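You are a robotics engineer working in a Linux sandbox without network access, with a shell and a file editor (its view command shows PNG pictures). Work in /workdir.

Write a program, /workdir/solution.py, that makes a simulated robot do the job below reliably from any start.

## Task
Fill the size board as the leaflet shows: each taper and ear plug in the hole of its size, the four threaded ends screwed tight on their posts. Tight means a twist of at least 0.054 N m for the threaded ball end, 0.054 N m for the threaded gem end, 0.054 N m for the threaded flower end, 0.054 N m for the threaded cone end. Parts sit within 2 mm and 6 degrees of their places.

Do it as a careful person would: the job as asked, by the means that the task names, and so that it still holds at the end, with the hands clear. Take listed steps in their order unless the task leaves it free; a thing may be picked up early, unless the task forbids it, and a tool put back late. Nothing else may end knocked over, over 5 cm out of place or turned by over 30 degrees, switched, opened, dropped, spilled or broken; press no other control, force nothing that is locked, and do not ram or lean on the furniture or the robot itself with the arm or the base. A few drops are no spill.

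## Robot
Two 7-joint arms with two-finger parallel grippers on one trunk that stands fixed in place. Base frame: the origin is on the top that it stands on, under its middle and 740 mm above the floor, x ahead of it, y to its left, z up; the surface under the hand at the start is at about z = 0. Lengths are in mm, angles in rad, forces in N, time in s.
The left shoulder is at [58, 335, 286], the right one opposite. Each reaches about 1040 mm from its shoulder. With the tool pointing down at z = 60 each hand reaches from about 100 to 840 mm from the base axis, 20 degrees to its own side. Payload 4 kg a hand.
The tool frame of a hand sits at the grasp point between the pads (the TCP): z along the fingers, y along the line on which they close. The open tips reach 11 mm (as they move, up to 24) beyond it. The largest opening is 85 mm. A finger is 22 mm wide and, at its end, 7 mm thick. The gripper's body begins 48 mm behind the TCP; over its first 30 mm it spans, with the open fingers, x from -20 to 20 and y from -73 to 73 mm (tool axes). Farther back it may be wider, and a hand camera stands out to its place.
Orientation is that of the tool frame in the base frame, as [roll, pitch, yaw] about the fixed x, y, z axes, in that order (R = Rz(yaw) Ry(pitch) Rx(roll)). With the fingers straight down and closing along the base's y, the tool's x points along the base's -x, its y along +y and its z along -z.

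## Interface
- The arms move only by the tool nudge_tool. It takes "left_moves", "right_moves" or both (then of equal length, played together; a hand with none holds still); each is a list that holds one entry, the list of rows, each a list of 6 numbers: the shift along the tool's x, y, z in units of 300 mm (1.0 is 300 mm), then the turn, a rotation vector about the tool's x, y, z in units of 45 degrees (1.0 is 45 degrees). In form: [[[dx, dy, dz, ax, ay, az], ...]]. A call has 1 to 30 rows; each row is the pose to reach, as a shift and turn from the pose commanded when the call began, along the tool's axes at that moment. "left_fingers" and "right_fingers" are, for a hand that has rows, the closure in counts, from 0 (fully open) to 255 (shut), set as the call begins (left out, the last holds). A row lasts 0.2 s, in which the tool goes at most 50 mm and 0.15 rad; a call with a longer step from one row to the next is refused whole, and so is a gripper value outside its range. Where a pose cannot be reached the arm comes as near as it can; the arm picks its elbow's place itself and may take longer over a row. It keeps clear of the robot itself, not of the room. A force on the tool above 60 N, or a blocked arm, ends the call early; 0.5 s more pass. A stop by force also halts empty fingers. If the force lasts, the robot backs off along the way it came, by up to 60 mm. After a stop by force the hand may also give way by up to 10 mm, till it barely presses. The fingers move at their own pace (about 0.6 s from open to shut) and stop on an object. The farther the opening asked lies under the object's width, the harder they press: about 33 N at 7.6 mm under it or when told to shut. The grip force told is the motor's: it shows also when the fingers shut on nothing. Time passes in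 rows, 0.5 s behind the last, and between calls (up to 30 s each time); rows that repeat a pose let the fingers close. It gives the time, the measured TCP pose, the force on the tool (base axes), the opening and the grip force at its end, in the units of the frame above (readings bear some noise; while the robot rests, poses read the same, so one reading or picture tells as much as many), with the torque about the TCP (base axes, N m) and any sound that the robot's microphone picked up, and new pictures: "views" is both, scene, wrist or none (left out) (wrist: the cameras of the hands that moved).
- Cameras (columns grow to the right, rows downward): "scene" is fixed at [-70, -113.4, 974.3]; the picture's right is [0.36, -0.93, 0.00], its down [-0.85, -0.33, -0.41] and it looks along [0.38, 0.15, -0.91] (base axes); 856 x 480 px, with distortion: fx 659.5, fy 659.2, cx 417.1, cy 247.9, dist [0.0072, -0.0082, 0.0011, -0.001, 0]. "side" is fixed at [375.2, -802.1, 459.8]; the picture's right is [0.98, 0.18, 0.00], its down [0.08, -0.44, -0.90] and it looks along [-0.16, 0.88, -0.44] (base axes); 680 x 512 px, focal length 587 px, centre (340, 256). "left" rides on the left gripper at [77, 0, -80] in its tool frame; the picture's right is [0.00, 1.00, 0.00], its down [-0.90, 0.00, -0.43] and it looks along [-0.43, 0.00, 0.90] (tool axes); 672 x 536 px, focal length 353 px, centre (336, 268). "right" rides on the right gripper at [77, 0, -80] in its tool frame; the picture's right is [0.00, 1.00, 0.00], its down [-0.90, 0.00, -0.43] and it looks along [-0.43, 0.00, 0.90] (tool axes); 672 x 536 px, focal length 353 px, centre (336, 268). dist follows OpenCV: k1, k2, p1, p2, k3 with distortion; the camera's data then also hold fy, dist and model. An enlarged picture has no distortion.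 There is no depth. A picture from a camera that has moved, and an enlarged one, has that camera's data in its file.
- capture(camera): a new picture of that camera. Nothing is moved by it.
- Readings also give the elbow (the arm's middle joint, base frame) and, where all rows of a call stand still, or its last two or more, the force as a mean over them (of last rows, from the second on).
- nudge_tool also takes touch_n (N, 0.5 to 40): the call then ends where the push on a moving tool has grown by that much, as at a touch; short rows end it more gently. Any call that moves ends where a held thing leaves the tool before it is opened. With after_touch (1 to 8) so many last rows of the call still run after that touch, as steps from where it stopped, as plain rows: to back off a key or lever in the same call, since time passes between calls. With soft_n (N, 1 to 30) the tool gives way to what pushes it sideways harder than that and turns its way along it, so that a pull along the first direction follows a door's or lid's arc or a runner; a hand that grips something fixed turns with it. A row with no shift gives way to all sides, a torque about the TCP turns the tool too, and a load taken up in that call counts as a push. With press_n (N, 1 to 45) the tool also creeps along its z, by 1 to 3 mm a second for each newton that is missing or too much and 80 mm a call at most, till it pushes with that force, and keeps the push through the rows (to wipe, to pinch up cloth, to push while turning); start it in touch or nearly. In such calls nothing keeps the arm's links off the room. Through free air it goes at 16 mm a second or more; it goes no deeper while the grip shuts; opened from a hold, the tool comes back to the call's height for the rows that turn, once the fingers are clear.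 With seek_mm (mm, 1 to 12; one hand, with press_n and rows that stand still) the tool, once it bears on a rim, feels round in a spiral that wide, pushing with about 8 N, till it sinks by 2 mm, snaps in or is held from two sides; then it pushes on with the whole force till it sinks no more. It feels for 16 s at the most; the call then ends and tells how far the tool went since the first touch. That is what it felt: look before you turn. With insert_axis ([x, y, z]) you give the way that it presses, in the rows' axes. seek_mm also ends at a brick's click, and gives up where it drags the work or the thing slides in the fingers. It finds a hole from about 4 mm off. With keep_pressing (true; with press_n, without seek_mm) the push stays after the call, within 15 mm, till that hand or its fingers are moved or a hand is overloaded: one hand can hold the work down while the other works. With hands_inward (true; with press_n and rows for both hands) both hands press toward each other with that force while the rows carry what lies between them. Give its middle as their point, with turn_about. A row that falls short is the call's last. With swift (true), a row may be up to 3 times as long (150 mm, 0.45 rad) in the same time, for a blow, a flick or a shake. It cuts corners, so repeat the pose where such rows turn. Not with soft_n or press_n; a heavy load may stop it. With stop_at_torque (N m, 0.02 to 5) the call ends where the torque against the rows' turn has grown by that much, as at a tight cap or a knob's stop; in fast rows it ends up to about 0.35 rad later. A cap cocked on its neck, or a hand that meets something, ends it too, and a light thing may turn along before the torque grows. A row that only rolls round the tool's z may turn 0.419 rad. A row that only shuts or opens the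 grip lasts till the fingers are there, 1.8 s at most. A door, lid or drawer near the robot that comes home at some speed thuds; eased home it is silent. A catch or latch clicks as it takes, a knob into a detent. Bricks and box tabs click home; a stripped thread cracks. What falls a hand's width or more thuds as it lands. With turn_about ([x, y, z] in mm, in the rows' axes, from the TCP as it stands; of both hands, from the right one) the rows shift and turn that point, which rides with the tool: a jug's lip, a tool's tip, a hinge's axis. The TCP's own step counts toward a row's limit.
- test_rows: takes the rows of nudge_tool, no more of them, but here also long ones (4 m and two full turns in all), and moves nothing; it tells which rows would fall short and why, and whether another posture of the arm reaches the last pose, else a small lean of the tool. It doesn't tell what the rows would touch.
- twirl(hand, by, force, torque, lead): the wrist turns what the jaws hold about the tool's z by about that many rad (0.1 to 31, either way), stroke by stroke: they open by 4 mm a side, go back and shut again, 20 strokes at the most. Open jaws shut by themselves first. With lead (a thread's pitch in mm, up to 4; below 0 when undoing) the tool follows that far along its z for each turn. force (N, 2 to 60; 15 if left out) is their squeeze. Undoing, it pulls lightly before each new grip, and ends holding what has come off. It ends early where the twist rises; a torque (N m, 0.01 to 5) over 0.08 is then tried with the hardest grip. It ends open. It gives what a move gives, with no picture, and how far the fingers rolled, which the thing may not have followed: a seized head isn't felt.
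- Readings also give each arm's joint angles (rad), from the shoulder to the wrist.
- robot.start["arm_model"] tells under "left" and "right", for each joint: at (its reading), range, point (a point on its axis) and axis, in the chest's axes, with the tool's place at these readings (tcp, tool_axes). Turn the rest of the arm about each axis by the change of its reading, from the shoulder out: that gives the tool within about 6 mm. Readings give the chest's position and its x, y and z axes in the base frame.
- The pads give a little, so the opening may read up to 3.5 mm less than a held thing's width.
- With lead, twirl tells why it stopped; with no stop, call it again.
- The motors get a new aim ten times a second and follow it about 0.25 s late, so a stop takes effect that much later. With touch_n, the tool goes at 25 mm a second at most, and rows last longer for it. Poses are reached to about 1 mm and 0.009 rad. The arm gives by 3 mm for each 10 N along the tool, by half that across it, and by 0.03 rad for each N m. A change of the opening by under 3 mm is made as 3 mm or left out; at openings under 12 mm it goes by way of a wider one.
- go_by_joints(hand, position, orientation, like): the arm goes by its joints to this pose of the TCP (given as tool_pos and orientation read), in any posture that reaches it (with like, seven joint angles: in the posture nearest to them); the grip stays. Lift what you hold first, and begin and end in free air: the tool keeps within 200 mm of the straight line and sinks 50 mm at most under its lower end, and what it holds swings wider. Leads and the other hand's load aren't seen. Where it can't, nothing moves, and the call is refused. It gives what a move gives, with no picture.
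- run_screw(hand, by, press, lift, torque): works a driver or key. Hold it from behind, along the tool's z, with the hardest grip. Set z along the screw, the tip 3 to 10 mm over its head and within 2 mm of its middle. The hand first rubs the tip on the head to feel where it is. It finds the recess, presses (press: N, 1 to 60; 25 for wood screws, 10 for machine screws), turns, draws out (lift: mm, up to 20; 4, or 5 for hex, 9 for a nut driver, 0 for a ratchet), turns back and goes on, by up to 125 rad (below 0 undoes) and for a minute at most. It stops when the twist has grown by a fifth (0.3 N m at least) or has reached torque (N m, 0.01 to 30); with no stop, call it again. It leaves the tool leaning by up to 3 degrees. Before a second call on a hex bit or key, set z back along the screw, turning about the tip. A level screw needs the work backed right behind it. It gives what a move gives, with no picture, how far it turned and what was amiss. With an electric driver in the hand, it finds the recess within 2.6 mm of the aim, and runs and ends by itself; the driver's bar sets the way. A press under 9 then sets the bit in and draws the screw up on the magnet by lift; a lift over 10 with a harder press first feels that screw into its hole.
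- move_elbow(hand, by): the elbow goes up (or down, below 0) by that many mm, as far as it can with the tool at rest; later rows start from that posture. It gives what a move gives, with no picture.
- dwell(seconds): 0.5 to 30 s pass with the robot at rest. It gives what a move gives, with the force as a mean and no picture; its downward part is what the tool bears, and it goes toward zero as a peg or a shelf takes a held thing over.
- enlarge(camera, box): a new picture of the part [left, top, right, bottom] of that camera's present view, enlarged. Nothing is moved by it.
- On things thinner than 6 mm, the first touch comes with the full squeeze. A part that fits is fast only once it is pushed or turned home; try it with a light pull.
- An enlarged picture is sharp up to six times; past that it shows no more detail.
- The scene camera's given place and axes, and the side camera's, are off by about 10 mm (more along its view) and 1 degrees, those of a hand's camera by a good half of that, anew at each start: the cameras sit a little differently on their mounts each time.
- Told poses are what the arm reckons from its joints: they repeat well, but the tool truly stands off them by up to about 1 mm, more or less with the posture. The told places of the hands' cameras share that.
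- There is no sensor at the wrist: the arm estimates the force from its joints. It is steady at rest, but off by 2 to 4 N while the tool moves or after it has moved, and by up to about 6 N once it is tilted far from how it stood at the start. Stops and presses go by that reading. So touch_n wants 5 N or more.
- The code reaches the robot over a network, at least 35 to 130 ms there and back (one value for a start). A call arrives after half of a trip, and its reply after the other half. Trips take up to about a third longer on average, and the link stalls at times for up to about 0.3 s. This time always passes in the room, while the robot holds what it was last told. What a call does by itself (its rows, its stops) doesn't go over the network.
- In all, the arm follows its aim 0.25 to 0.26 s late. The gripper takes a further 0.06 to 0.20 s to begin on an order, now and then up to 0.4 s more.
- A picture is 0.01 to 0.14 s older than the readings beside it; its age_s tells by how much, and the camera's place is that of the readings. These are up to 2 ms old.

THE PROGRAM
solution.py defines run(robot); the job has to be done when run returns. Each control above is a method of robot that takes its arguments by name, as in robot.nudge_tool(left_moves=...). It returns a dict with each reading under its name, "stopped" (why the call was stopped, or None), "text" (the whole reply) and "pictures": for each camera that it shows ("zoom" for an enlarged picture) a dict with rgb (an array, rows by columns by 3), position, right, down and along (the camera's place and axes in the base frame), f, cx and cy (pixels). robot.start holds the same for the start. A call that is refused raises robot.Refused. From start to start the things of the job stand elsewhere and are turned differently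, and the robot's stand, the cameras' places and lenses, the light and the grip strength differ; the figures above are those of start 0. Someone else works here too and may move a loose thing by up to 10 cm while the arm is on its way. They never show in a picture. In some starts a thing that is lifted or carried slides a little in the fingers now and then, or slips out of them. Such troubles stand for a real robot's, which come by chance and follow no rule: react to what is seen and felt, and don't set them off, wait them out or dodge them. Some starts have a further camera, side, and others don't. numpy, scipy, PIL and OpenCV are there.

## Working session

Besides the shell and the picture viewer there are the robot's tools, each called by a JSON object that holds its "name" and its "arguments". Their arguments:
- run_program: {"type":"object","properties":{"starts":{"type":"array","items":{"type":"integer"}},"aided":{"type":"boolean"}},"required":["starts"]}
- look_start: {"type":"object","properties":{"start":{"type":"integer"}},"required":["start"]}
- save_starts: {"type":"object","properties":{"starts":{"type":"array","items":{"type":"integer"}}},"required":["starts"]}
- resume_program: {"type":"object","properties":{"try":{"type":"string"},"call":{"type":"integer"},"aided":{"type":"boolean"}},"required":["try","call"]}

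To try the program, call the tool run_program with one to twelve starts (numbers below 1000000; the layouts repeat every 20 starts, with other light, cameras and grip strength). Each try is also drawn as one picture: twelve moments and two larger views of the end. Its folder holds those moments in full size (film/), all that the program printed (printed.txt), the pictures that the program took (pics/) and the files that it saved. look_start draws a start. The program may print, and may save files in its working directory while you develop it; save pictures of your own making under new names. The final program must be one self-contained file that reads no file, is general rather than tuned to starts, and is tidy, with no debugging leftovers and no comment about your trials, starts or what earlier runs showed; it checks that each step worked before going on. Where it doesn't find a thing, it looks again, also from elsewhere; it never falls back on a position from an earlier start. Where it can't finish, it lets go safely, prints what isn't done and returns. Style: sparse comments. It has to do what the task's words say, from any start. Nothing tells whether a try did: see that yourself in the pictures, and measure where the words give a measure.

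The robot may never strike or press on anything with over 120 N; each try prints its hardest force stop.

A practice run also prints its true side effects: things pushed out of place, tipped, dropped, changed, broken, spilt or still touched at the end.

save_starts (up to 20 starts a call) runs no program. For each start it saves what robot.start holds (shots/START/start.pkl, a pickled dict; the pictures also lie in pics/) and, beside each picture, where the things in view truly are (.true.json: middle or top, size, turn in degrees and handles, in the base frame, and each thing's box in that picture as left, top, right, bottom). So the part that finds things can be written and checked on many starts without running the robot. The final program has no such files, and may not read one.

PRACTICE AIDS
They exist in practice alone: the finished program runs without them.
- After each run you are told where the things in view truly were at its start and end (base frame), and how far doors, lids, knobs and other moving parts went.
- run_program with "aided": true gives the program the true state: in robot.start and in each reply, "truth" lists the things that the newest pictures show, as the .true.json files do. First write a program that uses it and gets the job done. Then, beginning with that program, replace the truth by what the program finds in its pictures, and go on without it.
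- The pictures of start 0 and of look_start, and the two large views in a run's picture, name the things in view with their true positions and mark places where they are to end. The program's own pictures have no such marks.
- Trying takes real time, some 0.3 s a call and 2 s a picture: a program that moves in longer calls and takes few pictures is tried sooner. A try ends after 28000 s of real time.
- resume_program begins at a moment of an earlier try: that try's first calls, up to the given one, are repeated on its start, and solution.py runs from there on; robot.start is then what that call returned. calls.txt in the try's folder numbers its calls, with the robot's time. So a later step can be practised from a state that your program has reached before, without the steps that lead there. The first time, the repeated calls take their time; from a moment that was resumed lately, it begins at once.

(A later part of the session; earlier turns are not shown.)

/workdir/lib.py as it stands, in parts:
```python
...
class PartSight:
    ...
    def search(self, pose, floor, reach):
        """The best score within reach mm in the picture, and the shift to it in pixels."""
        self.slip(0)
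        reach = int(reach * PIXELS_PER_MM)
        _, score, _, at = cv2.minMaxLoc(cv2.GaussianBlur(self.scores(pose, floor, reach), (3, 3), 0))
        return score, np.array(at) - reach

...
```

```bash
cd /workdir; cat src/80_scout.py src/55_room.py
```

```text
# ---------------------------------------------------------------- looking round

def tool_frames(yaws, pitches, rolls=(0,)):
    yaw, pitch, roll = (a.ravel() * DEG for a in np.meshgrid(yaws, pitches, rolls))
    return turn(EZ, yaw) @ turn(EY, pitch) @ turn(EX, roll) @ DOWN


GAZE_FRAMES = tool_frames(np.arange(0, 360, 22.5), (-35, -20, -5, 10, 25, 40), (0, 25, -25))


def side_of(arm):
    return np.sign(arm.chain.shoulder[1])


class Scout:
    """Moves the hands through free air and finds things with their cameras."""

    def __init__(self, robot):
        self.rig = Rig(robot)
        self.arms = list(self.rig.arms.values())
        self.room = Room(self.arms)
        self.overviews, self.surveys = [], 0

    def obstacles(self, arm):
        """What an arm has to keep clear of once the other is parked."""
        return self.room.solids() + arm.own_solids(arm.other.home and arm.other.home.q)

    def best_move(self, arm, poses, price, solids=None):
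        solids = solids or self.obstacles(arm)
        spheres = np.vstack([hand_spheres(arm.width), arm.load])
        return cheapest(arm, poses, np.where(arm.hand_gap(poses, solids, spheres, 20) < 12, np.inf, price), solids)

    def go(self, move):
        if not np.isfinite(move.cost):
            raise Setback("no arm gets there")
        if move is not move.arm.home:
            self.park(move.arm.other)
        move.arm.travel(move.q, move.pose, self.room.solids())

    def park(self, arm):
        if arm.home and np.abs(arm.q - arm.home.q).max() > 0.3:
            self.go(arm.home)

    def standby(self, arm, sideways, keen, ahead):
        """A high place for the hand, as far out to its side as there is room, up to so many mm."""
        y, yaw = (a.ravel() for a in np.meshgrid(np.arange(sideways, 150, -30.0), (0, 25 * DEG, -25 * DEG)))
        poses = Pose(side_of(arm) * np.outer(y, EY) + [ahead, 0, 400], turn(EZ, yaw) @ DOWN)
        return self.best_move(arm, poses, keen * (sideways - y) / 30 + 0.4 * np.abs(yaw), self.room.solids() + MAST)

    def gaze(self, arm, target, distance, slant=15, shun=(), bearing=None):
        """The best move that shows the target from this far, if it can be from none of the places in shun."""
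        ray = GAZE_FRAMES @ arm.camera.mount.R @ unit(np.array([0, -0.1, 1]))
        eyes = target - distance * ray
        poses = Pose(eyes - GAZE_FRAMES @ arm.camera.mount.p, GAZE_FRAMES)
        price = np.abs(np.arccos(-ray[:, 2]) / DEG - slant) / 25 + np.abs(GAZE_FRAMES[:, 2, 1])
        for eye in shun:
            price += np.maximum(45 - np.arccos(np.clip(ray @ unit(target - eye), -1, 1)) / DEG, 0) / 10
        if bearing is not None:
            price += 2 * (1 + GAZE_FRAMES[:, :, 0] @ turn(EZ, bearing * DEG)[:, 0])
        screens = [s for s in self.obstacles(arm)[1:] + [arm.chain.column] if norm(s.pose.p - target) > 25]
        return self.best_move(arm, poses, price + 0.4 * (15 - sight_gap(eyes, target, screens)))

    def show(self, target, distance, arms=None, **wishes):
        """Brings a hand camera to look at the target; gives its arm."""
        moves = [self.gaze(arm, target, distance, **wishes) for arm in arms or self.arms]
        for move in sorted(moves, key=lambda m: m.cost - side_of(m.arm) * target[1] / 100):
            with contextlib.suppress(Setback):
                self.go(move)
                return move.arm
        raise Setback("no camera gets a view")

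    def find_room(self):
        """Finds the walls, the leaflet and the board from above."""
        for arm in self.arms:
            self.go(self.standby(arm, 250, 0.1, 310 + 20 * len(self.overviews)))
        for arm in self.arms:
            self.overviews.append(arm.look())
            self.overviews[-1].learn_wood()
        self.room.map_walls(self.overviews)
        self.room.map_board(self.overviews[-2:])
        for arm in self.arms:
            arm.home = self.standby(arm, 500, 0.3, 310)

    def calibrate(self, arm):
        """Finds how the camera sits on the hand, from views of the board."""
        views, room = [], self.room
        for distance, slant, bearing in ((400, 10, 180), (250, 30, 0), (250, 30, 90), (250, 30, 180), (250, 30, 270)):
            self.show(room.board.p, distance, [arm], slant=slant, bearing=bearing)
            views.append(arm.look())
        sights = [BoardSight(view, room.pending(), []) for view in views]
        board, share = fit_board(sights, room.board, 18, [arm.camera])
        print("calibration", round(share, 2), (arm.camera.told.inverse() @ arm.camera.mount).p.round(1), board.p.round(1)) #D
        if share < 0.6:
            arm.camera.mount = arm.camera.told
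            room.map_board(views[-1:])
            raise Setback("the views of the board disagree")
        arm.camera.white = np.median(np.vstack([sight.white(board) for sight in sights]), 0)
        room.move_board(board)

    def find_board(self, arm):
        self.show(self.room.board.p, 400, [arm], slant=10)
        view = arm.look()
        self.room.map_board([view])
        self.sight_board(view, 10)

    def sight_board(self, view, slack, hiding=()):
        """Measures the board anew, up to slack mm from where it was. Tells whether it is there."""
        room = self.room
        board, share = fit_board([BoardSight(view, room.pending(), room.part_solids() + list(hiding))], room.board, slack)
        print("  board", round(share, 2), (board.p - room.board.p).round(1)) #D
        if share < 0.7 or norm(board.p - room.board.p) > 2: dump("board", view, room, slack, hiding) #D
        if share > 0.6:
            room.move_board(board)
        return share > 0.6

    def survey(self):
        """Looks over the table and takes stock of the loose parts; each time from other sides, later also farther."""
        room, views, first = self.room, [], self.surveys == 0
        room.ground = TALLEST
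        rows = np.arange(min(room.left - 130, 420 if first else 600), -620 if first else max(room.right, -900), -180)
        for i, y in enumerate(rows):
            for j, x in list(enumerate((140, 380) if first else (30, 240, 450)))[::(-1) ** i]:
                target = np.array([x, y, 0.0])
                target[0] += 50 * (clearance(MAST + [arm.chain.column for arm in self.arms], target) < 30)
                bearing = 90 + 180 * (i + j) + 70 * self.surveys
                with contextlib.suppress(Setback):
                    views.append(self.show(target, 330, slant=25, bearing=bearing).look(target, 380))
        self.surveys += 1
        room.map_walls(self.overviews + views)
        room.map_trays(views)
        take_stock(views, room.pending(), room)
        room.ground = 0

    def identify(self, views, part, near):
        """The best sighting of the part near a place, unless another part fits there better; else None."""
        placed = [p for p in self.room.parts if p is not part and p.pose is not None]
        rivals = [p for p in self.room.pending() if p is not part and p.resembles(part)]
        for seen in find_part(views, part, self.room, near):
            if seen.score < CREDIBLE or any(overlap(part, seen.pose, p, p.pose) for p in placed):
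                continue
            if seen.score > CERTAIN or not any(s.score > seen.score + 0.05 and overlap(part, seen.pose, rival, s.pose)
                                               for rival in rivals for s in find_part(views, rival, self.room, near)):
                return seen
        return None

    def inspect(self, part):
        """Measures how a loose part rests, from two sides, or three if in doubt. Tells whether it is there."""
        centre, views, seen = part.centre, [], None
        shun = [centre + 100 * (EZ + s * part.pose.axis) for s in (1, -1)] if abs(part.pose.axis[2]) < 0.7 else []
        while len(views) < 2 or len(views) < 3 and seen is not None and seen.score < CERTAIN:
            arm = self.show(centre, 220, slant=38, shun=shun + [view.eye.p for view in views])
            views.append(arm.look(centre, part.height + 80))
            if len(views) > 1:
                seen = self.identify(views, part, centre)
        if seen is None: dump("inspect", views, part, self.room) #D
        if seen is not None:
            print("  seen", len(views), round(seen.score, 2), seen.pose.apply(part.middle).round(1), round(angle_between(seen.pose.axis, EZ) / DEG), seen.floor) #D
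            _, part.pose, part.floor = seen
        return seen is not None
# ---------------------------------------------------------------- the table and what stands on it

CELL = 2.5
MAP_X, MAP_Y = np.arange(-200, 900, CELL), np.arange(-1000, 1000, CELL)
FAR = 3000


def map_cell(point):
    return np.searchsorted(MAP_Y[:-1], point[1]), np.searchsorted(MAP_X[:-1], point[0])


def table_map(views, z, hiding=()):
    """The shares of wood, dark and pale at each place of a level, and whether any view shows wood there."""
    grid = np.stack([*np.meshgrid(MAP_X, MAP_Y), np.full((len(MAP_Y), len(MAP_X)), z)], -1)
    total, wood = np.zeros(grid.shape, np.float32), np.zeros(grid.shape[:2], bool)
    for view in views:
        pixels = view.project(grid).astype(np.float32)
        seen = view.within(pixels, view.clear(hiding))
        surfaces = cv2.remap(view.surfaces(), pixels, None, cv2.INTER_LINEAR) * seen[..., None]
        total += surfaces
        wood |= cv2.blur(surfaces[..., 0], (3, 3)) > 0.7
    return *np.moveaxis(total / np.maximum(total.sum(-1, keepdims=True), 1e-3), -1, 0), wood


def match_pattern(patches, yaws, area):
    """Where in an area a pattern of rectangles (map, range of x, range of |y|) lies best: its pose and score."""
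    i, j, w, h = cv2.boundingRect(area.astype(np.uint8))
    reach = int(max(np.hypot(np.abs(xs).max(), ys[1]) for _, xs, ys in patches) / CELL) + 1
    offsets = np.stack(np.meshgrid(*[np.arange(-reach, reach + 1) * CELL] * 2), -1)
    best = (None, -np.inf)
    for yaw in yaws:
        x, y = np.moveaxis(offsets @ turn(EZ, yaw)[:2, :2], -1, 0)
        scores = []
        for layer, xs, ys in patches:
            kernel = ((x >= xs[0]) & (x <= xs[1]) & (np.abs(y) >= ys[0]) & (np.abs(y) <= ys[1])).astype(np.float32)
            scores.append(cv2.filter2D(layer[j:j + h, i:i + w].astype(np.float32), -1, kernel / kernel.sum()))
        _, top, _, at = cv2.minMaxLoc(0.7 * np.mean(scores, 0) + 0.3 * np.min(scores, 0))
        if top > best[1]:
            best = (flat_pose(MAP_X[i + at[0]], MAP_Y[j + at[1]], yaw), top)
    return best


def match_turned(patches, span, area):
    pose, _ = match_pattern(patches, np.arange(-span, span, 10) * DEG, area)
    return match_pattern(patches, np.arctan2(pose.R[1, 0], pose.R[0, 0]) + np.arange(-5, 6) * DEG, area)


def slab(pose, size, margin=0.0):
    x, y, top = size
    return box(pose, [-x - margin, -y - margin, -10], [x + margin, y + margin, top])


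class Room:
    """What is known of the walls and of the things on the table."""

    def __init__(self, arms):
        links = np.vstack([p + r[:, None] for p, r in (arm.chain.link_spheres(arm.q) for arm in arms)])
        # Until the walls are seen, the arms keep to the space that they span already.
        self.back = max(arm.pose.p[0] for arm in arms) + 190
        self.left = max(links[:, 1].max() + 30, arms[0].chain.shoulder[1] + 130)
        self.ground = min(arm.pose.p[2] for arm in arms) - 30
        self.right = self.leaflet = self.board = self.rack = self.pad = self.wood = self.table = None
        self.parts = leaflet_parts()

    def walls(self):
        return [box(ORIGIN, [-FAR, -FAR, -200], [FAR, FAR, self.ground]),
                box(ORIGIN, [self.back - 5, -FAR, 0], [FAR, FAR, FAR]),
                box(ORIGIN, [-FAR, self.left - 5, 0], [FAR, FAR, FAR]),
                box(ORIGIN, [self.back - 105, -FAR, 225], [FAR, FAR, 420])]  # goods on the wall's hooks

    def leaflet_solids(self):
        if self.leaflet is None:
            return []
        w, depth, height = LEAFLET
        face = self.leaflet @ Pose(-5 * EX, turn(EY, 28 * DEG))
        return [box(face, [0, -w - 8, 0], [90, w + 8, height + 45]),
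                box(self.leaflet, [-5, -w - 8, 0], [depth, w + 8, 8])]

    def board_solids(self):
        if self.board is None:
            return []
        w = BOARD_HALF_WIDTH
        posts = [cylinder(self.board.apply(p.seat * [1, 1, 0]), self.board.apply(p.seat + 6 * EZ), POST_RADIUS)
                 for p in self.parts if p.family == "end" and not p.done]
        return posts + [box(self.board, [a, -w, -10], [b, w, top]) for a, b, top in BOARD_STEPS]

    def tray_solids(self, margin=2.0):
        return [slab(pose, size, margin) for pose, size in ((self.rack, RACK), (self.pad, PAD)) if pose is not None]

    def part_solids(self, but=None):
        return [s for p in self.parts if p is not but and p.pose is not None for s in p.solids(p.pose)]

    def solids(self, but=None):
        return self.walls() + self.leaflet_solids() + self.board_solids() + self.tray_solids() + self.part_solids(but)

    def floor(self, points):
        """The height of what lies under each point: the table, the pad, the rack or the board."""
        height = np.zeros(points.shape[:-1])
        slabs = [(pose, -x, x, y, top) for pose, (x, y, top) in ((self.pad, PAD), (self.rack, RACK)) if pose is not None]
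        for pose, front, back, side, top in slabs + [(self.board, a, b, BOARD_HALF_WIDTH, z) for a, b, z in BOARD_STEPS]:
            x, y, _ = np.moveaxis(pose.inverse().apply(points), -1, 0)
            height = np.where((x > front) & (x < back) & (np.abs(y) < side), top, height)
        return height

    def settle(self, part, place, heading):
        """How a long part lies with its middle over place, maybe across steps; and the lowest floor under it."""
        tilts, along = np.arange(56, 125, 2)[:, None] * DEG, np.linspace(0, part.height, 16) - part.height / 2
        floors = self.floor(place + (along * np.sin(tilts))[..., None] * turn(EZ, heading)[:, 0])
        radii = np.interp(along + part.height / 2, *part.profile.T)
        heights = (floors + radii * np.sin(tilts) - along * np.cos(tilts)).max(1)
        k = np.argmin(heights - 0.15 * part.height * np.cos(tilts[:, 0]))
        frame = turn(EZ, heading) @ turn(EY, tilts[k, 0])
        return Pose(np.r_[place[:2], heights[k]] - frame @ part.middle, frame), floors[k].min()

    def uneven(self, part, pose):
        """Whether there are steps or holes under a part."""
        floors = self.floor(pose.apply(part.cloud[::6]))
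        return np.ptp(floors) > 0 or floors[0] in SUNK

    def doubt(self, part, pose, floor):
        """What speaks against a part resting so: an unusual tilt, or another floor under it."""
        beneath = self.floor(pose.apply(part.middle) + 3 * np.vstack([circle(8), EZ]))
        astray = 0 if part.family == "taper" and pose.axis[2] < 0.7 else np.mean(beneath != floor)
        return 0.15 * astray + 0.04 * (pose.axis[2] < -0.5) + 0.01 * (pose.axis[2] < 0.9)

    def screens(self, part):
        """What could be taken for the part: the parts on the board; for a black one also holes and the board's sides."""
        screens = [s for p in self.parts if p.done for s in p.solids(p.pose)]
        if part.colour == BLACK:
            (front, back, top), w = BOARD_STEPS[0], BOARD_HALF_WIDTH
            corners = [(front, w), (front, -w), (back, -w), (back, w)]
            screens += [box(self.board, [*a, 0], [*b, top]) for a, b in zip(corners, np.roll(corners, 1, 0))]
            screens += [cylinder(*self.board.apply([p.seat * [1, 1, 0] + z * EZ for z in (top, p.rim)]), p.radius)
                        for p in self.pending()]
            screens += [] if self.rack is None else [slab(self.rack, RACK)]
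        return screens

    def on_table(self, point):
        return self.table[map_cell(point)]

    def seat(self, part):
        return self.board @ Pose(part.seat, np.eye(3))

    def at_seat(self, part):
        return norm((part.pose.p - self.seat(part).p) / [3, 3, 4]) < 1 and part.pose.axis[2] > 0.98

    def move_board(self, pose):
        self.board = pose
        for part in self.parts:
            if part.done:
                part.pose = self.seat(part)

    def pending(self):
        return [part for part in self.parts if not part.done]

    def map_walls(self, views):
        """Finds the table's top, the walls at its far and left edges, and the leaflet."""
        _, _, pale, wood = table_map(views, 0)
        _, labels, stats, _ = cv2.connectedComponentsWithStats(cv2.dilate(wood.astype(np.uint8), np.ones((15, 15))))
        wood = wood & (labels == 1 + stats[1:, cv2.CC_STAT_AREA].argmax())
        xs, ys = MAP_X[wood.sum(0) * CELL > 70], MAP_Y[wood.sum(1) * CELL > 100]
        table = ((MAP_X >= xs[0]) & (MAP_X <= xs[-1])) & ((MAP_Y >= ys[0]) & (MAP_Y <= ys[-1]))[:, None]
        w, depth, _ = LEAFLET
        patches = [(pale, (2, 20), (0, w - 3)), (~wood, (20, depth - 20), (0, w - 3)), (wood, (-20, -2), (0, w)),
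                   (wood, (0, 60), (w + 3, w + 25)), (~wood, (3, 60), (w - 25, w - 3))]
        leaflet, score = match_turned(patches, 40, table)
        if score < 0.6:
            raise Setback("the leaflet isn't found")
        self.wood, self.table, self.leaflet = wood, table, leaflet
        self.back, self.left, self.right, self.ground = xs[-1], ys[-1], ys[0], min(self.ground, TALLEST)

    def map_board(self, views):
        (front, back, _), (step, _, z), _ = BOARD_STEPS
        wood, dark, pale, _ = table_map(views, z, self.leaflet_solids())
        w = BOARD_HALF_WIDTH
        patches = [(dark, (front + 3, step - 3), (0, w)), (pale, (step + 3, step + 25), (0, w)),
                   (pale, (step + 25, back - 3), (0, w)), (1 - dark, (front - 25, front - 5), (0, w)),
                   (1 - dark, (front, step), (w + 4, w + 24)), (dark, (front + 3, step - 3), (w - 24, w - 4))]
        board, score = match_turned(patches, 180, self.table)
        if score < 0.6:
            raise Setback("the board isn't found")
        self.move_board(board)

    def map_trays(self, views):
        self.pad = self.rack = None
        for name, (x, y, top), border in (("pad", PAD, 5), ("rack", RACK, 0)):
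            _, dark, pale, _ = table_map(views, top, self.leaflet_solids() + self.board_solids() + self.tray_solids())
            grey, x, y = (dark + pale) * self.table, x - border, y - border
            patches = [(grey, (-x, x), (0, y)), (grey, (-x, x), (y - 10, y)), (1 - grey, (-x, x), (y + 1, y + 11)),
                       (grey, (-x, 10 - x), (0, y)), (1 - grey, (-x - 11, -x - 1), (0, y)),
                       (grey, (x - 10, x), (0, y)), (1 - grey, (x + 1, x + 11), (0, y))]
            pose, score = match_turned(patches, 90, self.table)
            setattr(self, name, pose if score > 0.62 else None)
```

```bash
cd /workdir; grep -n -B12 -A14 "doesn't go in\|doesn't sit\|slid in" runs/016_start1[05]/trace.txt | cut -c1-170 | head -150
```

```text
runs/016_start10/trace.txt-36-  near 0.92 [ 0.9 -0.1 -0. ]
runs/016_start10/trace.txt-37-  grip 15.6 15.8 [-0.5  0.2  0.3]
runs/016_start10/trace.txt-38-  held [0.77, 0.77] [-1.3  0.1  0.2] [ 0.1 -0.2  0. ] w 15.6
runs/016_start10/trace.txt-39-  board 0.95 [ 0.3 -0.4  0. ]
runs/016_start10/trace.txt-40-  held [0.77, 0.77] [0.5 0.1 0. ] [-0.1 -1.2 -0. ] w 15.6
runs/016_start10/trace.txt-41-  board 0.98 [-0.   0.1  0. ]
runs/016_start10/trace.txt-42-  held [0.76, 0.73] [0.9 0.1 0. ] [-0.1 -1.2 -0. ] w 15.6
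runs/016_start10/trace.txt-43-  touch [-0.   0.3 17.6] [0.5 1.3 0.1]
runs/016_start10/trace.txt-44-  press [ 0.7 -1.3 14.2] [ 2.  -1.  -0.1]
runs/016_start10/trace.txt-45-  seek [ 1.6 -1.8  2.7] None
runs/016_start10/trace.txt-46-  held [0.6, 0.6] [ 0.5 -0.1  0.5] [ 0.1 -1.4  0. ] w 15.6
runs/016_start10/trace.txt-47-  down [0.6 0.1 5.2] [ 0.9 -0.2  0.1]
runs/016_start10/trace.txt:48:SETBACK the 16 mm taper doesn't go in
runs/016_start10/trace.txt-49-PART 16 mm taper 476
runs/016_start10/trace.txt-50-  seen 3 0.63 [458.3 450.2  35.6] 0 0
runs/016_start10/trace.txt-51-  plan left board angle 0 pitch 0 open 30 cost 1.6 [356.  70. 145.]
runs/016_start10/trace.txt-52-  near 0.55 [ 0.6  0.3 -0. ]
runs/016_start10/trace.txt-53-  grip 15.6 15.8 [-0.3 -0.1 -0.1]
runs/016_start10/trace.txt-54-  held [0.63, 0.63] [-0.9  0.1 -0.3] [ 0.  -1.5 -0. ] w 15.6
runs/016_start10/trace.txt-55-  board 0.95 [0.1 0.  0. ]
runs/016_start10/trace.txt-56-  held [0.77, 0.77] [0.1 0.1 0. ] [-0.   1.2 -0. ] w 15.6
runs/016_start10/trace.txt-57-  board 0.98 [0.2 0.1 0. ]
runs/016_start10/trace.txt-58-  held [0.77, 0.78] [ 0.1 -0.   0. ] [ 0.   0.1 -0. ] w 15.6
runs/016_start10/trace.txt-59-  touch [ 0.3 -0.4 -0. ] [1.1 0.8 4.4]
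runs/016_start10/trace.txt-60-  press [ 0.4 -0.4 -0.1] [0.5 1.3 7.3]
runs/016_start10/trace.txt-61-  board 0.96 [-0.   0.2  0. ]
runs/016_start10/trace.txt-62-  check 16 mm taper 0.85 0.85
--
runs/016_start15/trace.txt-89-  near 0.75 [-0.   0.1  0. ]
runs/016_start15/trace.txt-90-  grip 14.0 14.0 [ 0.2 -0.2  0.1]
runs/016_start15/trace.txt-91-  held [0.77, 0.77] [-0.  -0.1 -0.2] [0.  1.1 0. ] w 14.0
runs/016_start15/trace.txt-92-  board 0.96 [-0.7  0.   0. ]
runs/016_start15/trace.txt-93-  held [0.74, 0.74] [-0.  0. -0.] [ 0.  -0.2  0. ] w 14.0
runs/016_start15/trace.txt-94-  board 1.0 [ 0.1 -0.3  0. ]
runs/016_start15/trace.txt-95-  held [0.69, 0.69] [-0.1  0.  -0. ] [-0.  -0.5  0. ] w 14.0
runs/016_start15/trace.txt-96-  touch [ 0.2 -0.1 -1.8] [ 0.6 -0.2 -0.5]
runs/016_start15/trace.txt-97-  press [ 0.3  0.5 -4. ] [-0.7 -2.8  7.6]
runs/016_start15/trace.txt-98-  board 0.98 [0.1 0.2 0. ]
runs/016_start15/trace.txt-99-  check 12 mm ear plug 0.1 0.63
runs/016_start15/trace.txt-100-  dump 6 seat
runs/016_start15/trace.txt:101:SETBACK the 12 mm ear plug doesn't sit right
runs/016_start15/trace.txt-102-PART 12 mm ear plug 726
runs/016_start15/trace.txt-103-  seen 2 0.83 [295.1 149.3  26.5] 86 20
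runs/016_start15/trace.txt-104-  plan right standing angle 51 pitch 17 open 28 cost 18.1 [ 430. -342.   61.]
runs/016_start15/trace.txt-105-  near 0.8 [-0.5  0.1 -0. ]
runs/016_start15/trace.txt-106-  grip 14.0 14.0 [-0.1  0.2 -0.5]
runs/016_start15/trace.txt-107-  held [0.42, 0.46] [ 0.7 -0.2 -0.3] [0.1 0.4 0. ] w 14.0
runs/016_start15/trace.txt-108-  dump 7 held
runs/016_start15/trace.txt-109-  held [0.51, 0.53] [-0.   0.2  0.2] [-0.   1.1  0. ] w 14.0
runs/016_start15/trace.txt-110-  down [ 0.1 -0.3 -0.2] [ 0.1  0.2 -1.7]
runs/016_start15/trace.txt-111-PART 12 mm ear plug 805
runs/016_start15/trace.txt-112-  seen 2 0.75 [ 429.8 -328.5   10. ] 0 0
runs/016_start15/trace.txt-113-  plan right board angle 0 pitch 0 open 28 cost 2.7 [309. 154. 134.]
runs/016_start15/trace.txt-114-  near 0.67 [-0.4  0.2  0. ]
runs/016_start15/trace.txt-115-  grip 13.6 14.0 [ 0.1 -0.1  0.1]
```

```bash
cd /workdir; cat src/40_view.py src/50_board.py; cat debug_tail.py
```

```text
# ---------------------------------------------------------------- pictures

class Camera:
    """A hand camera: where it sits on the tool, and how it shows wood and white."""

    def __init__(self, picture, tool):
        axes = np.stack([picture["right"], picture["down"], picture["along"]], 1)
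        self.told = tool.inverse() @ Pose(np.array(picture["position"]), Rotation.from_matrix(axes).as_matrix())
        self.mount = self.told
        self.f, self.centre = picture["f"], np.array([picture["cx"], picture["cy"]])
        self.wood = self.white = None

    def box_around(self, point, field):
        """The part of the picture that spans so many mm at a point of the tool frame."""
        x, y, z = self.mount.inverse().apply(point)
        half = np.clip(field / 2 * self.f / z, self.centre[1] / 6, self.centre[1]) * self.centre / self.centre[1]
        middle = np.clip(self.centre + self.f * np.array([x, y]) / z, half, 2 * self.centre - half)
        return np.r_[middle - half, middle + half].tolist()


def solid_points(solid):
    steps = np.linspace(-1, 1, 9)
    rim = circle(16) if solid.round else np.array([(x, y, 0) for x in steps for y in steps])
    return solid.pose.apply((rim + steps[:, None, None] * EZ).reshape(-1, 3) * solid.half)


def finger_solids(tool, width):
    y, tip = width / 2, tip_reach(width)
    solids = [box(tool, [-21, -75, -100], [21, 75, -46])]
    for side in (1, -1):
        solids += [box(tool, [-12, side * (y - 1), tip + 1], [12, side * (y + 9), tip - 38]),
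                   box(tool, [-12, side * y, tip - 6], [12, side * (y + 15), tip - 38]),
                   box(tool, [-18, side * (y - 3), tip - 34], [18, side * (y + 38), -50])]
    return solids


def sample(image, pixels):
    """Interpolates an image with channels at pixels of any shape."""
    where = [pixels[..., 1], pixels[..., 0]]
    return np.stack([map_coordinates(image[..., c], where, order=1, mode="nearest") for c in range(image.shape[2])], -1)


class View:
    """A picture of a hand camera, with the state of the robot when it was taken."""

    def __init__(self, arm, picture):
        self.camera, self.tool = arm.camera, arm.pose
        self.rgb = np.ascontiguousarray(picture["rgb"][..., :3], np.uint8)
        self.f, self.centre = picture["f"], np.array([picture["cx"], picture["cy"]]) - 0.5
        self.size = np.array(self.rgb.shape[1::-1])
        self.level = float(np.percentile(self.rgb.max(-1), 70)) / 255
        self.shown = ~self.covered(arm.own_solids() + [arm.chain.column] + finger_solids(self.tool, arm.width))

    @property
    def eye(self):
        mount = self.camera.mount
        return Pose(self.tool.p + self.tool.R @ mount.p, self.tool.R @ mount.R)

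    def project(self, points, eye=None):
        eye = eye or self.eye
        local = (points - eye.p) @ eye.R
        return self.centre + self.f * local[..., :2] / np.maximum(local[..., 2:], 1.0)

    def scale(self, point):
        """Pixels for each mm at a point."""
        return self.f / max(self.eye.inverse().apply(point)[2], 1.0)

    def ray(self, pixel):
        return self.eye.R @ np.r_[(pixel - self.centre) / self.f, 1]

    def on_level(self, pixel, z):
        ray = self.ray(pixel)
        return self.eye.p + ray * (z - self.eye.p[2]) / min(ray[2], -1e-3)

    def within(self, pixels, mask=None):
        inside = np.all((pixels >= 1) & (pixels <= self.size - 2), -1)
        if mask is None:
            return inside
        x, y = np.moveaxis(np.clip(np.rint(pixels), 0, self.size - 1).astype(int), -1, 0)
        return inside & mask[y, x]

    def covered(self, solids):
        mask, to_eye = np.zeros(self.rgb.shape[:2], np.uint8), self.eye.inverse()
        for solid in solids:
            points = solid_points(solid)
            points = points[to_eye.apply(points)[:, 2] > 8]
            if len(points) > 2:
                cv2.fillConvexPoly(mask, cv2.convexHull(np.clip(self.project(points), -2e4, 2e4).astype(np.int32)), 1)
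        return mask > 0

    def clear(self, solids):
        """Where neither the robot nor these solids hide the view."""
        return self.shown & ~self.covered(solids)

    def patch(self, point, field, scale):
        """The square of so many mm round a point, as a view with so many pixels for each mm."""
        view, zoom, side = copy.copy(self), scale / self.scale(point), int(field * scale)
        shift = side / 2 - zoom * self.project(point)
        source = self.rgb if zoom > 0.8 else cv2.GaussianBlur(self.rgb, (0, 0), 0.4 / zoom)
        warp = np.c_[zoom * np.eye(2), shift]
        view.rgb = cv2.warpAffine(source, warp, (side, side), flags=cv2.INTER_CUBIC, borderMode=cv2.BORDER_REPLICATE)
        view.f, view.centre, view.size = zoom * self.f, zoom * self.centre + shift, np.array([side, side])
        view.shown = cv2.warpAffine(self.shown.astype(np.uint8), warp, (side, side)) > 0
        return view

    def likeness(self, colour):
        """How much each pixel looks like the colour, from 0 to 1."""
        balanced = (self.smooth(0.8) / (255 * self.camera.white)).astype(np.float32)
        hue, saturation, value = np.moveaxis(cv2.cvtColor(balanced, cv2.COLOR_RGB2HSV), -1, 0)
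        if colour == BLACK:  # as against the board's dark blue
            blueness = (2 * balanced[..., 2] - balanced[..., 0]) / self.level
            return np.clip(np.minimum((0.42 - value / self.level) / 0.17, (0.17 - blueness) / 0.08), 0, 1)
        away = np.abs((hue - colour.hue + 180) % 360 - 180) / colour.spread
        return (np.clip(3 * (1.15 - away), 0, 1) * np.clip(0.5 + (saturation - colour.saturation) / 0.16, 0, 1)
                * np.clip(value / self.level / 0.1 - 1, 0, 1))

    def smooth(self, sigma):
        return cv2.GaussianBlur(self.rgb.astype(np.float32), (0, 0), sigma)

    def tint(self):
        """Log red and log blue over green, and log green."""
        logs = np.log(self.smooth(1.2) + 4)
        return logs[..., [0, 2]] - logs[..., 1:2], logs[..., 1]

    def learn_wood(self):
        tint, light = self.tint()
        warm = self.shown & (tint[..., 0] - tint[..., 1] > 0.28) & (light > 4.2)
        self.camera.wood = np.median(tint[warm], 0)

    def surfaces(self):
        """Channels that tell wood, dark and pale surfaces apart."""
        tint, light = self.tint()
        wood = norm((tint - self.camera.wood) / [0.1, 0.13]) < 1
        level = np.median(light[wood]) if wood.any() else np.median(light)
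        dark = light < level - 0.75
        return np.stack([wood & ~dark, dark, ~wood & ~dark], -1).astype(np.float32)


def edge_offsets(image, pixels, normals, reach, rising=False):
    """How far along each normal the strongest edge lies, and its strength; rising asks for dark to bright."""
    span = np.max(reach, initial=1) + 1
    steps = np.linspace(-span, span, int(4 * span) + 1)
    profile = sample(image, pixels[:, None] + steps[:, None] * normals[:, None])
    change = profile[:, 4:] - profile[:, :-4]
    strength = change.mean(-1) if rising else norm(change)
    peak = (strength * (1 - 0.3 * (steps[2:-2] / np.reshape(reach, (-1, 1))) ** 2)).argmax(1)
    best = strength[np.arange(len(peak)), peak]
    near = np.abs(np.arange(strength.shape[1]) - peak[:, None]) <= 4
    weights = np.maximum(strength - 0.6 * best[:, None], 0) * near + 1e-9
    return (weights * steps[2:-2]).sum(1) / weights.sum(1), best
# ---------------------------------------------------------------- measuring the board

def board_edges(eye, empty):
    """Points on the board's edges as seen from eye, each with the way from its dark to its bright side."""
    points, ways = [], []
    for part in empty:
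        is_post = part.family == "end"
        radius, z = (POST_RADIUS, POST_TOP) if is_post else (part.pieces[0][-1, 1] + 0.3, part.rim)
        points.append(np.r_[part.seat[:2], z] + radius * circle(32))
        ways.append(-circle(32) if is_post else circle(32))
    (front, back, base), (step, _, tread), (riser, _, top) = BOARD_STEPS
    w = BOARD_HALF_WIDTH
    across = [(front, base * (eye[0] > front), -EX), (step, tread, EX), (riser, top, EX),
              (back, top if eye[0] < back else base, -EX)]
    lines = [([x, 4 - w, z], [x, w - 4, z], way, 40) for x, z, way in across]
    for s in (1, -1):
        heights = (base, tread, top) if s * eye[1] < w else (0, base, base)
        along = zip((front, step, riser), (step, riser, back), heights, (s * EY, -s * EY, -s * EY))
        lines += [([a + 3, s * w, z], [b - 7, s * w, z], way, 20) for a, b, z, way in along]
    for a, b, way, count in lines:
        points.append(np.linspace(a, b, count))
        ways.append(np.tile(way, (count, 1)))
    return np.vstack(points), np.vstack(ways)


class BoardSight:
    """The board's edges in one view."""

    def __init__(self, view, empty, hiding):
        self.view, self.empty = view, empty
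        self.grey = cv2.GaussianBlur((view.rgb.mean(-1, dtype=np.float32) / 255) ** 2, (0, 0), 0.7)[..., None]
        self.clear = view.clear(hiding)

    def _expected(self, board):
        points, ways = board_edges(board.inverse().apply(self.view.eye.p), self.empty)
        pixels = self.view.project(board.apply(points))
        along = self.view.project(board.apply(points + np.cross(EZ, ways))) - pixels
        normals = unit(along[:, ::-1] * [1, -1])
        normals *= np.sign(((self.view.project(board.apply(points + ways)) - pixels) * normals).sum(1))[:, None]
        return points, pixels, normals

    def best_shift(self, board, reach):
        """The shift in the picture, up to reach mm, that lays the edges best on what is seen."""
        _, pixels, normals = self._expected(board)
        reach = int(reach * self.view.scale(board.p)) + 1
        blurred = cv2.GaussianBlur(self.grey, (0, 0), 1 + reach / 15)
        slope = np.stack([cv2.Sobel(blurred, cv2.CV_32F, *d) * self.clear for d in ((1, 0), (0, 1))], -1)
        slope = np.pad(slope / (norm(slope)[..., None] + 0.05), [(reach, reach), (reach, reach), (0, 0)])
        seen, span = self.view.within(pixels), 2 * reach + 1
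        score = np.zeros((span, span))
        for (x, y), normal in zip(np.rint(pixels[seen]).astype(int), normals[seen]):
            score += slope[y:y + span, x:x + span] @ normal
        return np.array(np.unravel_index(score.argmax(), score.shape))[::-1] - reach

    def measure(self, board, reach, shift=0):
        points, pixels, normals = self._expected(board)
        seen = self.view.within(pixels + shift, self.clear)
        points, pixels, normals = points[seen], (pixels + shift)[seen], normals[seen]
        offsets, strength = edge_offsets(self.grey, pixels, normals, max(reach * self.view.scale(board.p), 2), True)
        found = strength > 0.03 * self.view.level ** 2
        self.count = len(points)
        self.points, self.normals = points[found], normals[found]
        self.pixels = pixels[found] + offsets[found, None] * self.normals

    def white(self, board):
        spots = [(x, y, z) for x, z in ((4, 20), (51, 28)) for y in (-63, -21, 21, 63)]
        colours = sample(self.view.smooth(1.5), self.view.project(board.apply(spots)))
        return colours / colours[:, 1:2]

    def misses(self, board, mount):
        """How far each measured edge lies from the model's, in mm."""
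        pixels = self.view.project(board.apply(self.points), self.view.tool @ mount)
        return ((pixels - self.pixels) * self.normals).sum(1) / self.view.scale(board.p)


def fit_board(sights, board, slack, cameras=()):
    """Refines the board's pose, and the mounts of these cameras. Also gives the share of edges that fit."""
    def unpack(x):
        mounts = {camera: camera.told @ Pose(v[:3], from_rotvec(v[3:] / 300))
                  for camera, v in zip(cameras, x[3:].reshape(-1, 6))}
        return board @ flat_pose(x[0], x[1], x[2] / 100), mounts

    def misses(x):
        pose, mounts = unpack(x)
        parts = [s.misses(pose, mounts.get(s.view.camera, s.view.camera.mount)) for s in sights]
        return np.concatenate(parts + [0.01 * x])

    x, pose = np.zeros(3 + 6 * len(cameras)), board
    for stage, reach in enumerate((3.5, 2.5, 1.5, 1.0) if slack > 5 else (1.5, 1.0)):
        for sight in sights:
            sight.measure(pose, reach, sight.best_shift(pose, slack) if stage == 0 else 0)
        x = least_squares(misses, x, loss="cauchy", f_scale=reach / 3).x
        pose, mounts = unpack(x)
        for camera, mount in mounts.items():
            camera.mount = mount
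    good = np.sum(np.abs(misses(x)[:-len(x)]) < 0.7)
    return pose, good / max(sum(sight.count for sight in sights), 80)
import sys, builtins, time, gzip, pickle, os, traceback
sys.path.insert(0, "/workdir")
import lib
def _print(*a, file=None, **k):
    if file is not None: return builtins.print(*a, file=file, **k)
    for name in ("log.txt", "trace.txt"):
        with open(name, "a") as f: builtins.print(*a, file=f, **k)
    if not str(a[0]).startswith((" ", "calib", "PART")): builtins.print(*a, **k)
n = [0]
def dump(tag, *objects):
    n[0] += 1
    with gzip.open(f"dump_{n[0]:03d}_{tag}.pkl", "wb", compresslevel=1) as f: pickle.dump(objects, f)
    _print("  dump", n[0], tag)
lib.print, lib.dump = _print, dump
def run(robot):
    t = time.time(); c = time.process_time()
    try: lib.run(robot)
    except Exception: _print("CRASH", traceback.format_exc()[-900:])
    _print("END real", round(time.time() - t), "cpu", round(time.process_time() - c))

if os.path.exists("/workdir/DROP"):
    import numpy as np
    _insert, _dropped, _rng = lib.Transfer.insert, set(), [None]
    _lift = lib.Transfer.lift
    def lift(self):
        self.origin = self.foot.copy(); _lift(self)
    def insert(self):
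        if _rng[0] is None: _rng[0] = np.random.default_rng(int(abs(self.origin[0] * 1000)))
        rng, arm = _rng[0], self.arm
        if self.part.name in _dropped or rng.random() > float(open("/workdir/DROP").read()): return _insert(self)
        _dropped.add(self.part.name)
        if rng.random() < 0.7: self.scout.go(self.plan.put)
        else: arm.slide(arm.aim.shifted(max(100 - self.foot[2], 0) * lib.EZ))
        way = lib.unit(rng.normal(0, 1, 3) * [1, 1, 0])
        arm.slide(arm.aim.shifted(-way * rng.uniform(0, 40) + 10 * lib.EZ))
        _print("DROP", self.part.name, self.foot.round())
        shift = arm.aim.R.T @ way * 45 / 300
        arm.nudge([np.r_[shift * k / 3, 0, 0, 0] for k in (1, 2, 3)], **{arm.hand + "_fingers": 90}); arm.aim = arm.pose
        arm.fingers(0)
        raise lib.Setback("dropped for practice")
    lib.Transfer.insert, lib.Transfer.lift = insert, lift
```

```bash
cd /workdir; grep -n -B14 -A6 "press \[ 0.3  0.5 -4" runs/016_start15/log.txt | cut -c1-230; python3 - <<'E'
import re,glob
import numpy as np
for f in sorted(glob.glob('runs/016_start*/log.txt')+glob.glob('runs/015_start*/log.txt')):
    w=None; out=[]
    for l in open(f):
        m=re.search(r' w ([\d.]+)',l)
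        if m and not l.startswith(' '): w=float(m.group(1))
        if l.startswith('PART'): name=l.strip()
        if l.startswith('  grip'): g=w; seq=[]
        if l.startswith(('  held','  touch','  press','  seek','  down')):
            seq.append((l.split()[0],w))
            if abs(w-g)>0.35: out.append((name,g,l.split()[0],w))
    print(f,out)
E
```

```text
335-707.5 go_by_joints right {} [196.0, 34.1, 190.8] [-3.14, 0.007, -2.653] F [-0.1, 0.8, -1.9] w 14.0 
336-709.5 go_by_joints right {} [309.9, 154.4, 133.9] [3.141, -0.005, 3.14] F [-0.4, 0.2, -1.3] w 14.0 
337-710.5 dwell right {'seconds': 0.5} [309.8, 154.2, 134.2] [3.14, -0.005, 3.14] F [-0.3, 0.2, -1.3] w 14.0 
338-  board 0.96 [-0.7  0.   0. ]
339-  held [0.74, 0.74] [-0.  0. -0.] [ 0.  -0.2  0. ] w 14.0
340-711.8 nudge_tool right {} [308.8, 153.6, 129.5] [3.138, 0.018, 3.14] F [0.3, -0.2, -0.8] w 14.0 
341-715.1 nudge_tool right {'touch_n': 12} [308.4, 153.8, 65.8] [3.138, 0.016, 3.14] F [1.2, -0.6, -1.3] w 14.0 
342-716.2 dwell right {'seconds': 0.5} [308.4, 153.9, 66.1] [3.138, 0.016, 3.14] F [1.2, -0.6, -1.3] w 14.0 
343-  board 1.0 [ 0.1 -0.3  0. ]
344-  held [0.69, 0.69] [-0.1  0.  -0. ] [-0.  -0.5  0. ] w 14.0
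345-717.5 nudge_tool right {'touch_n': 12} [309.2, 153.6, 58.0] [3.14, 0.007, 3.14] F [1.7, 0.1, -1.4] w 14.0 
346-719.7 nudge_tool right {'touch_n': 6} [309.0, 153.5, 46.4] [3.14, 0.009, 3.14] F [0.6, -0.2, -0.5] w 12.0 
347-  touch [ 0.2 -0.1 -1.8] [ 0.6 -0.2 -0.5]
348-721.5 nudge_tool right {'press_n': 8} [309.3, 154.1, 44.2] [3.14, 0.005, 3.14] F [-0.7, -2.8, 7.6] w 12.0 
349:  press [ 0.3  0.5 -4. ] [-0.7 -2.8  7.6]
350-723.5 nudge_tool right {'right_fingers': 186} [309.2, 154.0, 44.2] [3.14, 0.007, 3.14] F [0.2, -0.7, -1.6] w 22.3 
351-724.8 nudge_tool right {} [308.9, 153.5, 73.8] [3.14, 0.009, 3.14] F [1.6, 1.6, -3.4] w 22.3 
352-725.9 dwell right {'seconds': 0.5} [308.9, 153.5, 73.6] [3.14, 0.007, 3.14] F [1.6, 1.5, -3.4] w 22.3 
353-  board 0.98 [0.1 0.2 0. ]
354-  check 12 mm ear plug 0.1 0.63
355-  dump 6 seat
runs/015_start4/log.txt [('PART threaded gem end 3703', 15.6, 'held', 14.7), ('PART threaded gem end 3703', 15.6, 'held', 14.7), ('PART threaded gem end 3703', 15.6, 'touch', 14.7), ('PART threaded gem end 3703', 15.6, 'press', 14.7)]
runs/015_start5/log.txt [('PART 14 mm ear plug 1449', 15.2, 'held', 15.7), ('PART 14 mm ear plug 1449', 15.2, 'down', 15.7)]
runs/015_start6/log.txt [('PART 14 mm ear plug 1553', 20.3, 'down', 19.9), ('PART 20 mm ear plug 3387', 21.8, 'down', 21.4), ('PART threaded cone end 4631', 16.4, 'held', 16.0), ('PART threaded cone end 4631', 16.4, 'down', 14.0)]
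runs/015_start7/log.txt [('PART 12 mm taper 348', 12.1, 'held', 11.5), ('PART 12 mm taper 348', 12.1, 'touch', 11.5), ('PART 12 mm taper 348', 12.1, 'press', 11.5), ('PART 12 mm taper 348', 12.1, 'seek', 11.5), ('PART threaded gem end 4648', 14.9, 'press', 14.3), ('PART threaded flower end 5079', 18.9, 'down', 18.0), ('PART 20 mm taper 6697', 20.1, 'held', 19.5), ('PART 20 mm taper 6697', 20.1, 'down', 19.5)]
runs/016_start10/log.txt [('PART 18 mm taper 537', 17.5, 'held', 15.6), ('PART 18 mm taper 537', 17.5, 'held', 14.9), ('PART 18 mm taper 537', 17.5, 'held', 14.9), ('PART 18 mm taper 537', 17.5, 'held', 15.1)]
runs/016_start11/log.txt [('PART 12 mm taper 254', 12.0, 'held', 11.5), ('PART 12 mm taper 254', 12.0, 'held', 11.5), ('PART 12 mm taper 254', 12.0, 'touch', 11.5), ('PART 12 mm taper 254', 12.0, 'press', 11.5), ('PART 20 mm taper 550', 19.9, 'held', 19.5), ('PART 20 mm taper 550', 19.9, 'held', 19.5), ('PART 20 mm taper 550', 19.9, 'touch', 19.5), ('PART 20 mm taper 550', 19.9, 'press', 19.5), ('PART threaded cone end 2078', 14.1, 'press', 13.7)]
runs/016_start12/log.txt [('PART 12 mm ear plug 1054', 14.0, 'press', 13.6), ('PART threaded gem end 1665', 15.2, 'held', 14.4), ('PART threaded gem end 1665', 15.2, 'held', 14.4), ('PART threaded gem end 1665', 15.2, 'touch', 14.4), ('PART threaded gem end 1665', 15.2, 'press', 14.4), ('PART threaded flower end 1816', 18.0, 'touch', 17.6), ('PART threaded flower end 1816', 18.0, 'press', 17.6)]
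runs/016_start15/log.txt [('PART 12 mm ear plug 671', 14.0, 'touch', 12.0), ('PART 12 mm ear plug 671', 14.0, 'press', 12.0)]
runs/016_start16/log.txt [('PART 12 mm ear plug 694', 13.6, 'touch', 13.1), ('PART 12 mm ear plug 694', 13.6, 'press', 13.1), ('PART threaded gem end 1326', 15.2, 'touch', 14.7), ('PART threaded gem end 1326', 15.2, 'press', 14.7)]
runs/016_start9/log.txt [('PART threaded gem end 1784', 14.7, 'held', 14.3), ('PART threaded gem end 1784', 14.7, 'held', 14.3), ('PART threaded gem end 1784', 14.7, 'touch', 14.3), ('PART threaded gem end 1784', 14.7, 'press', 14.3)]
```

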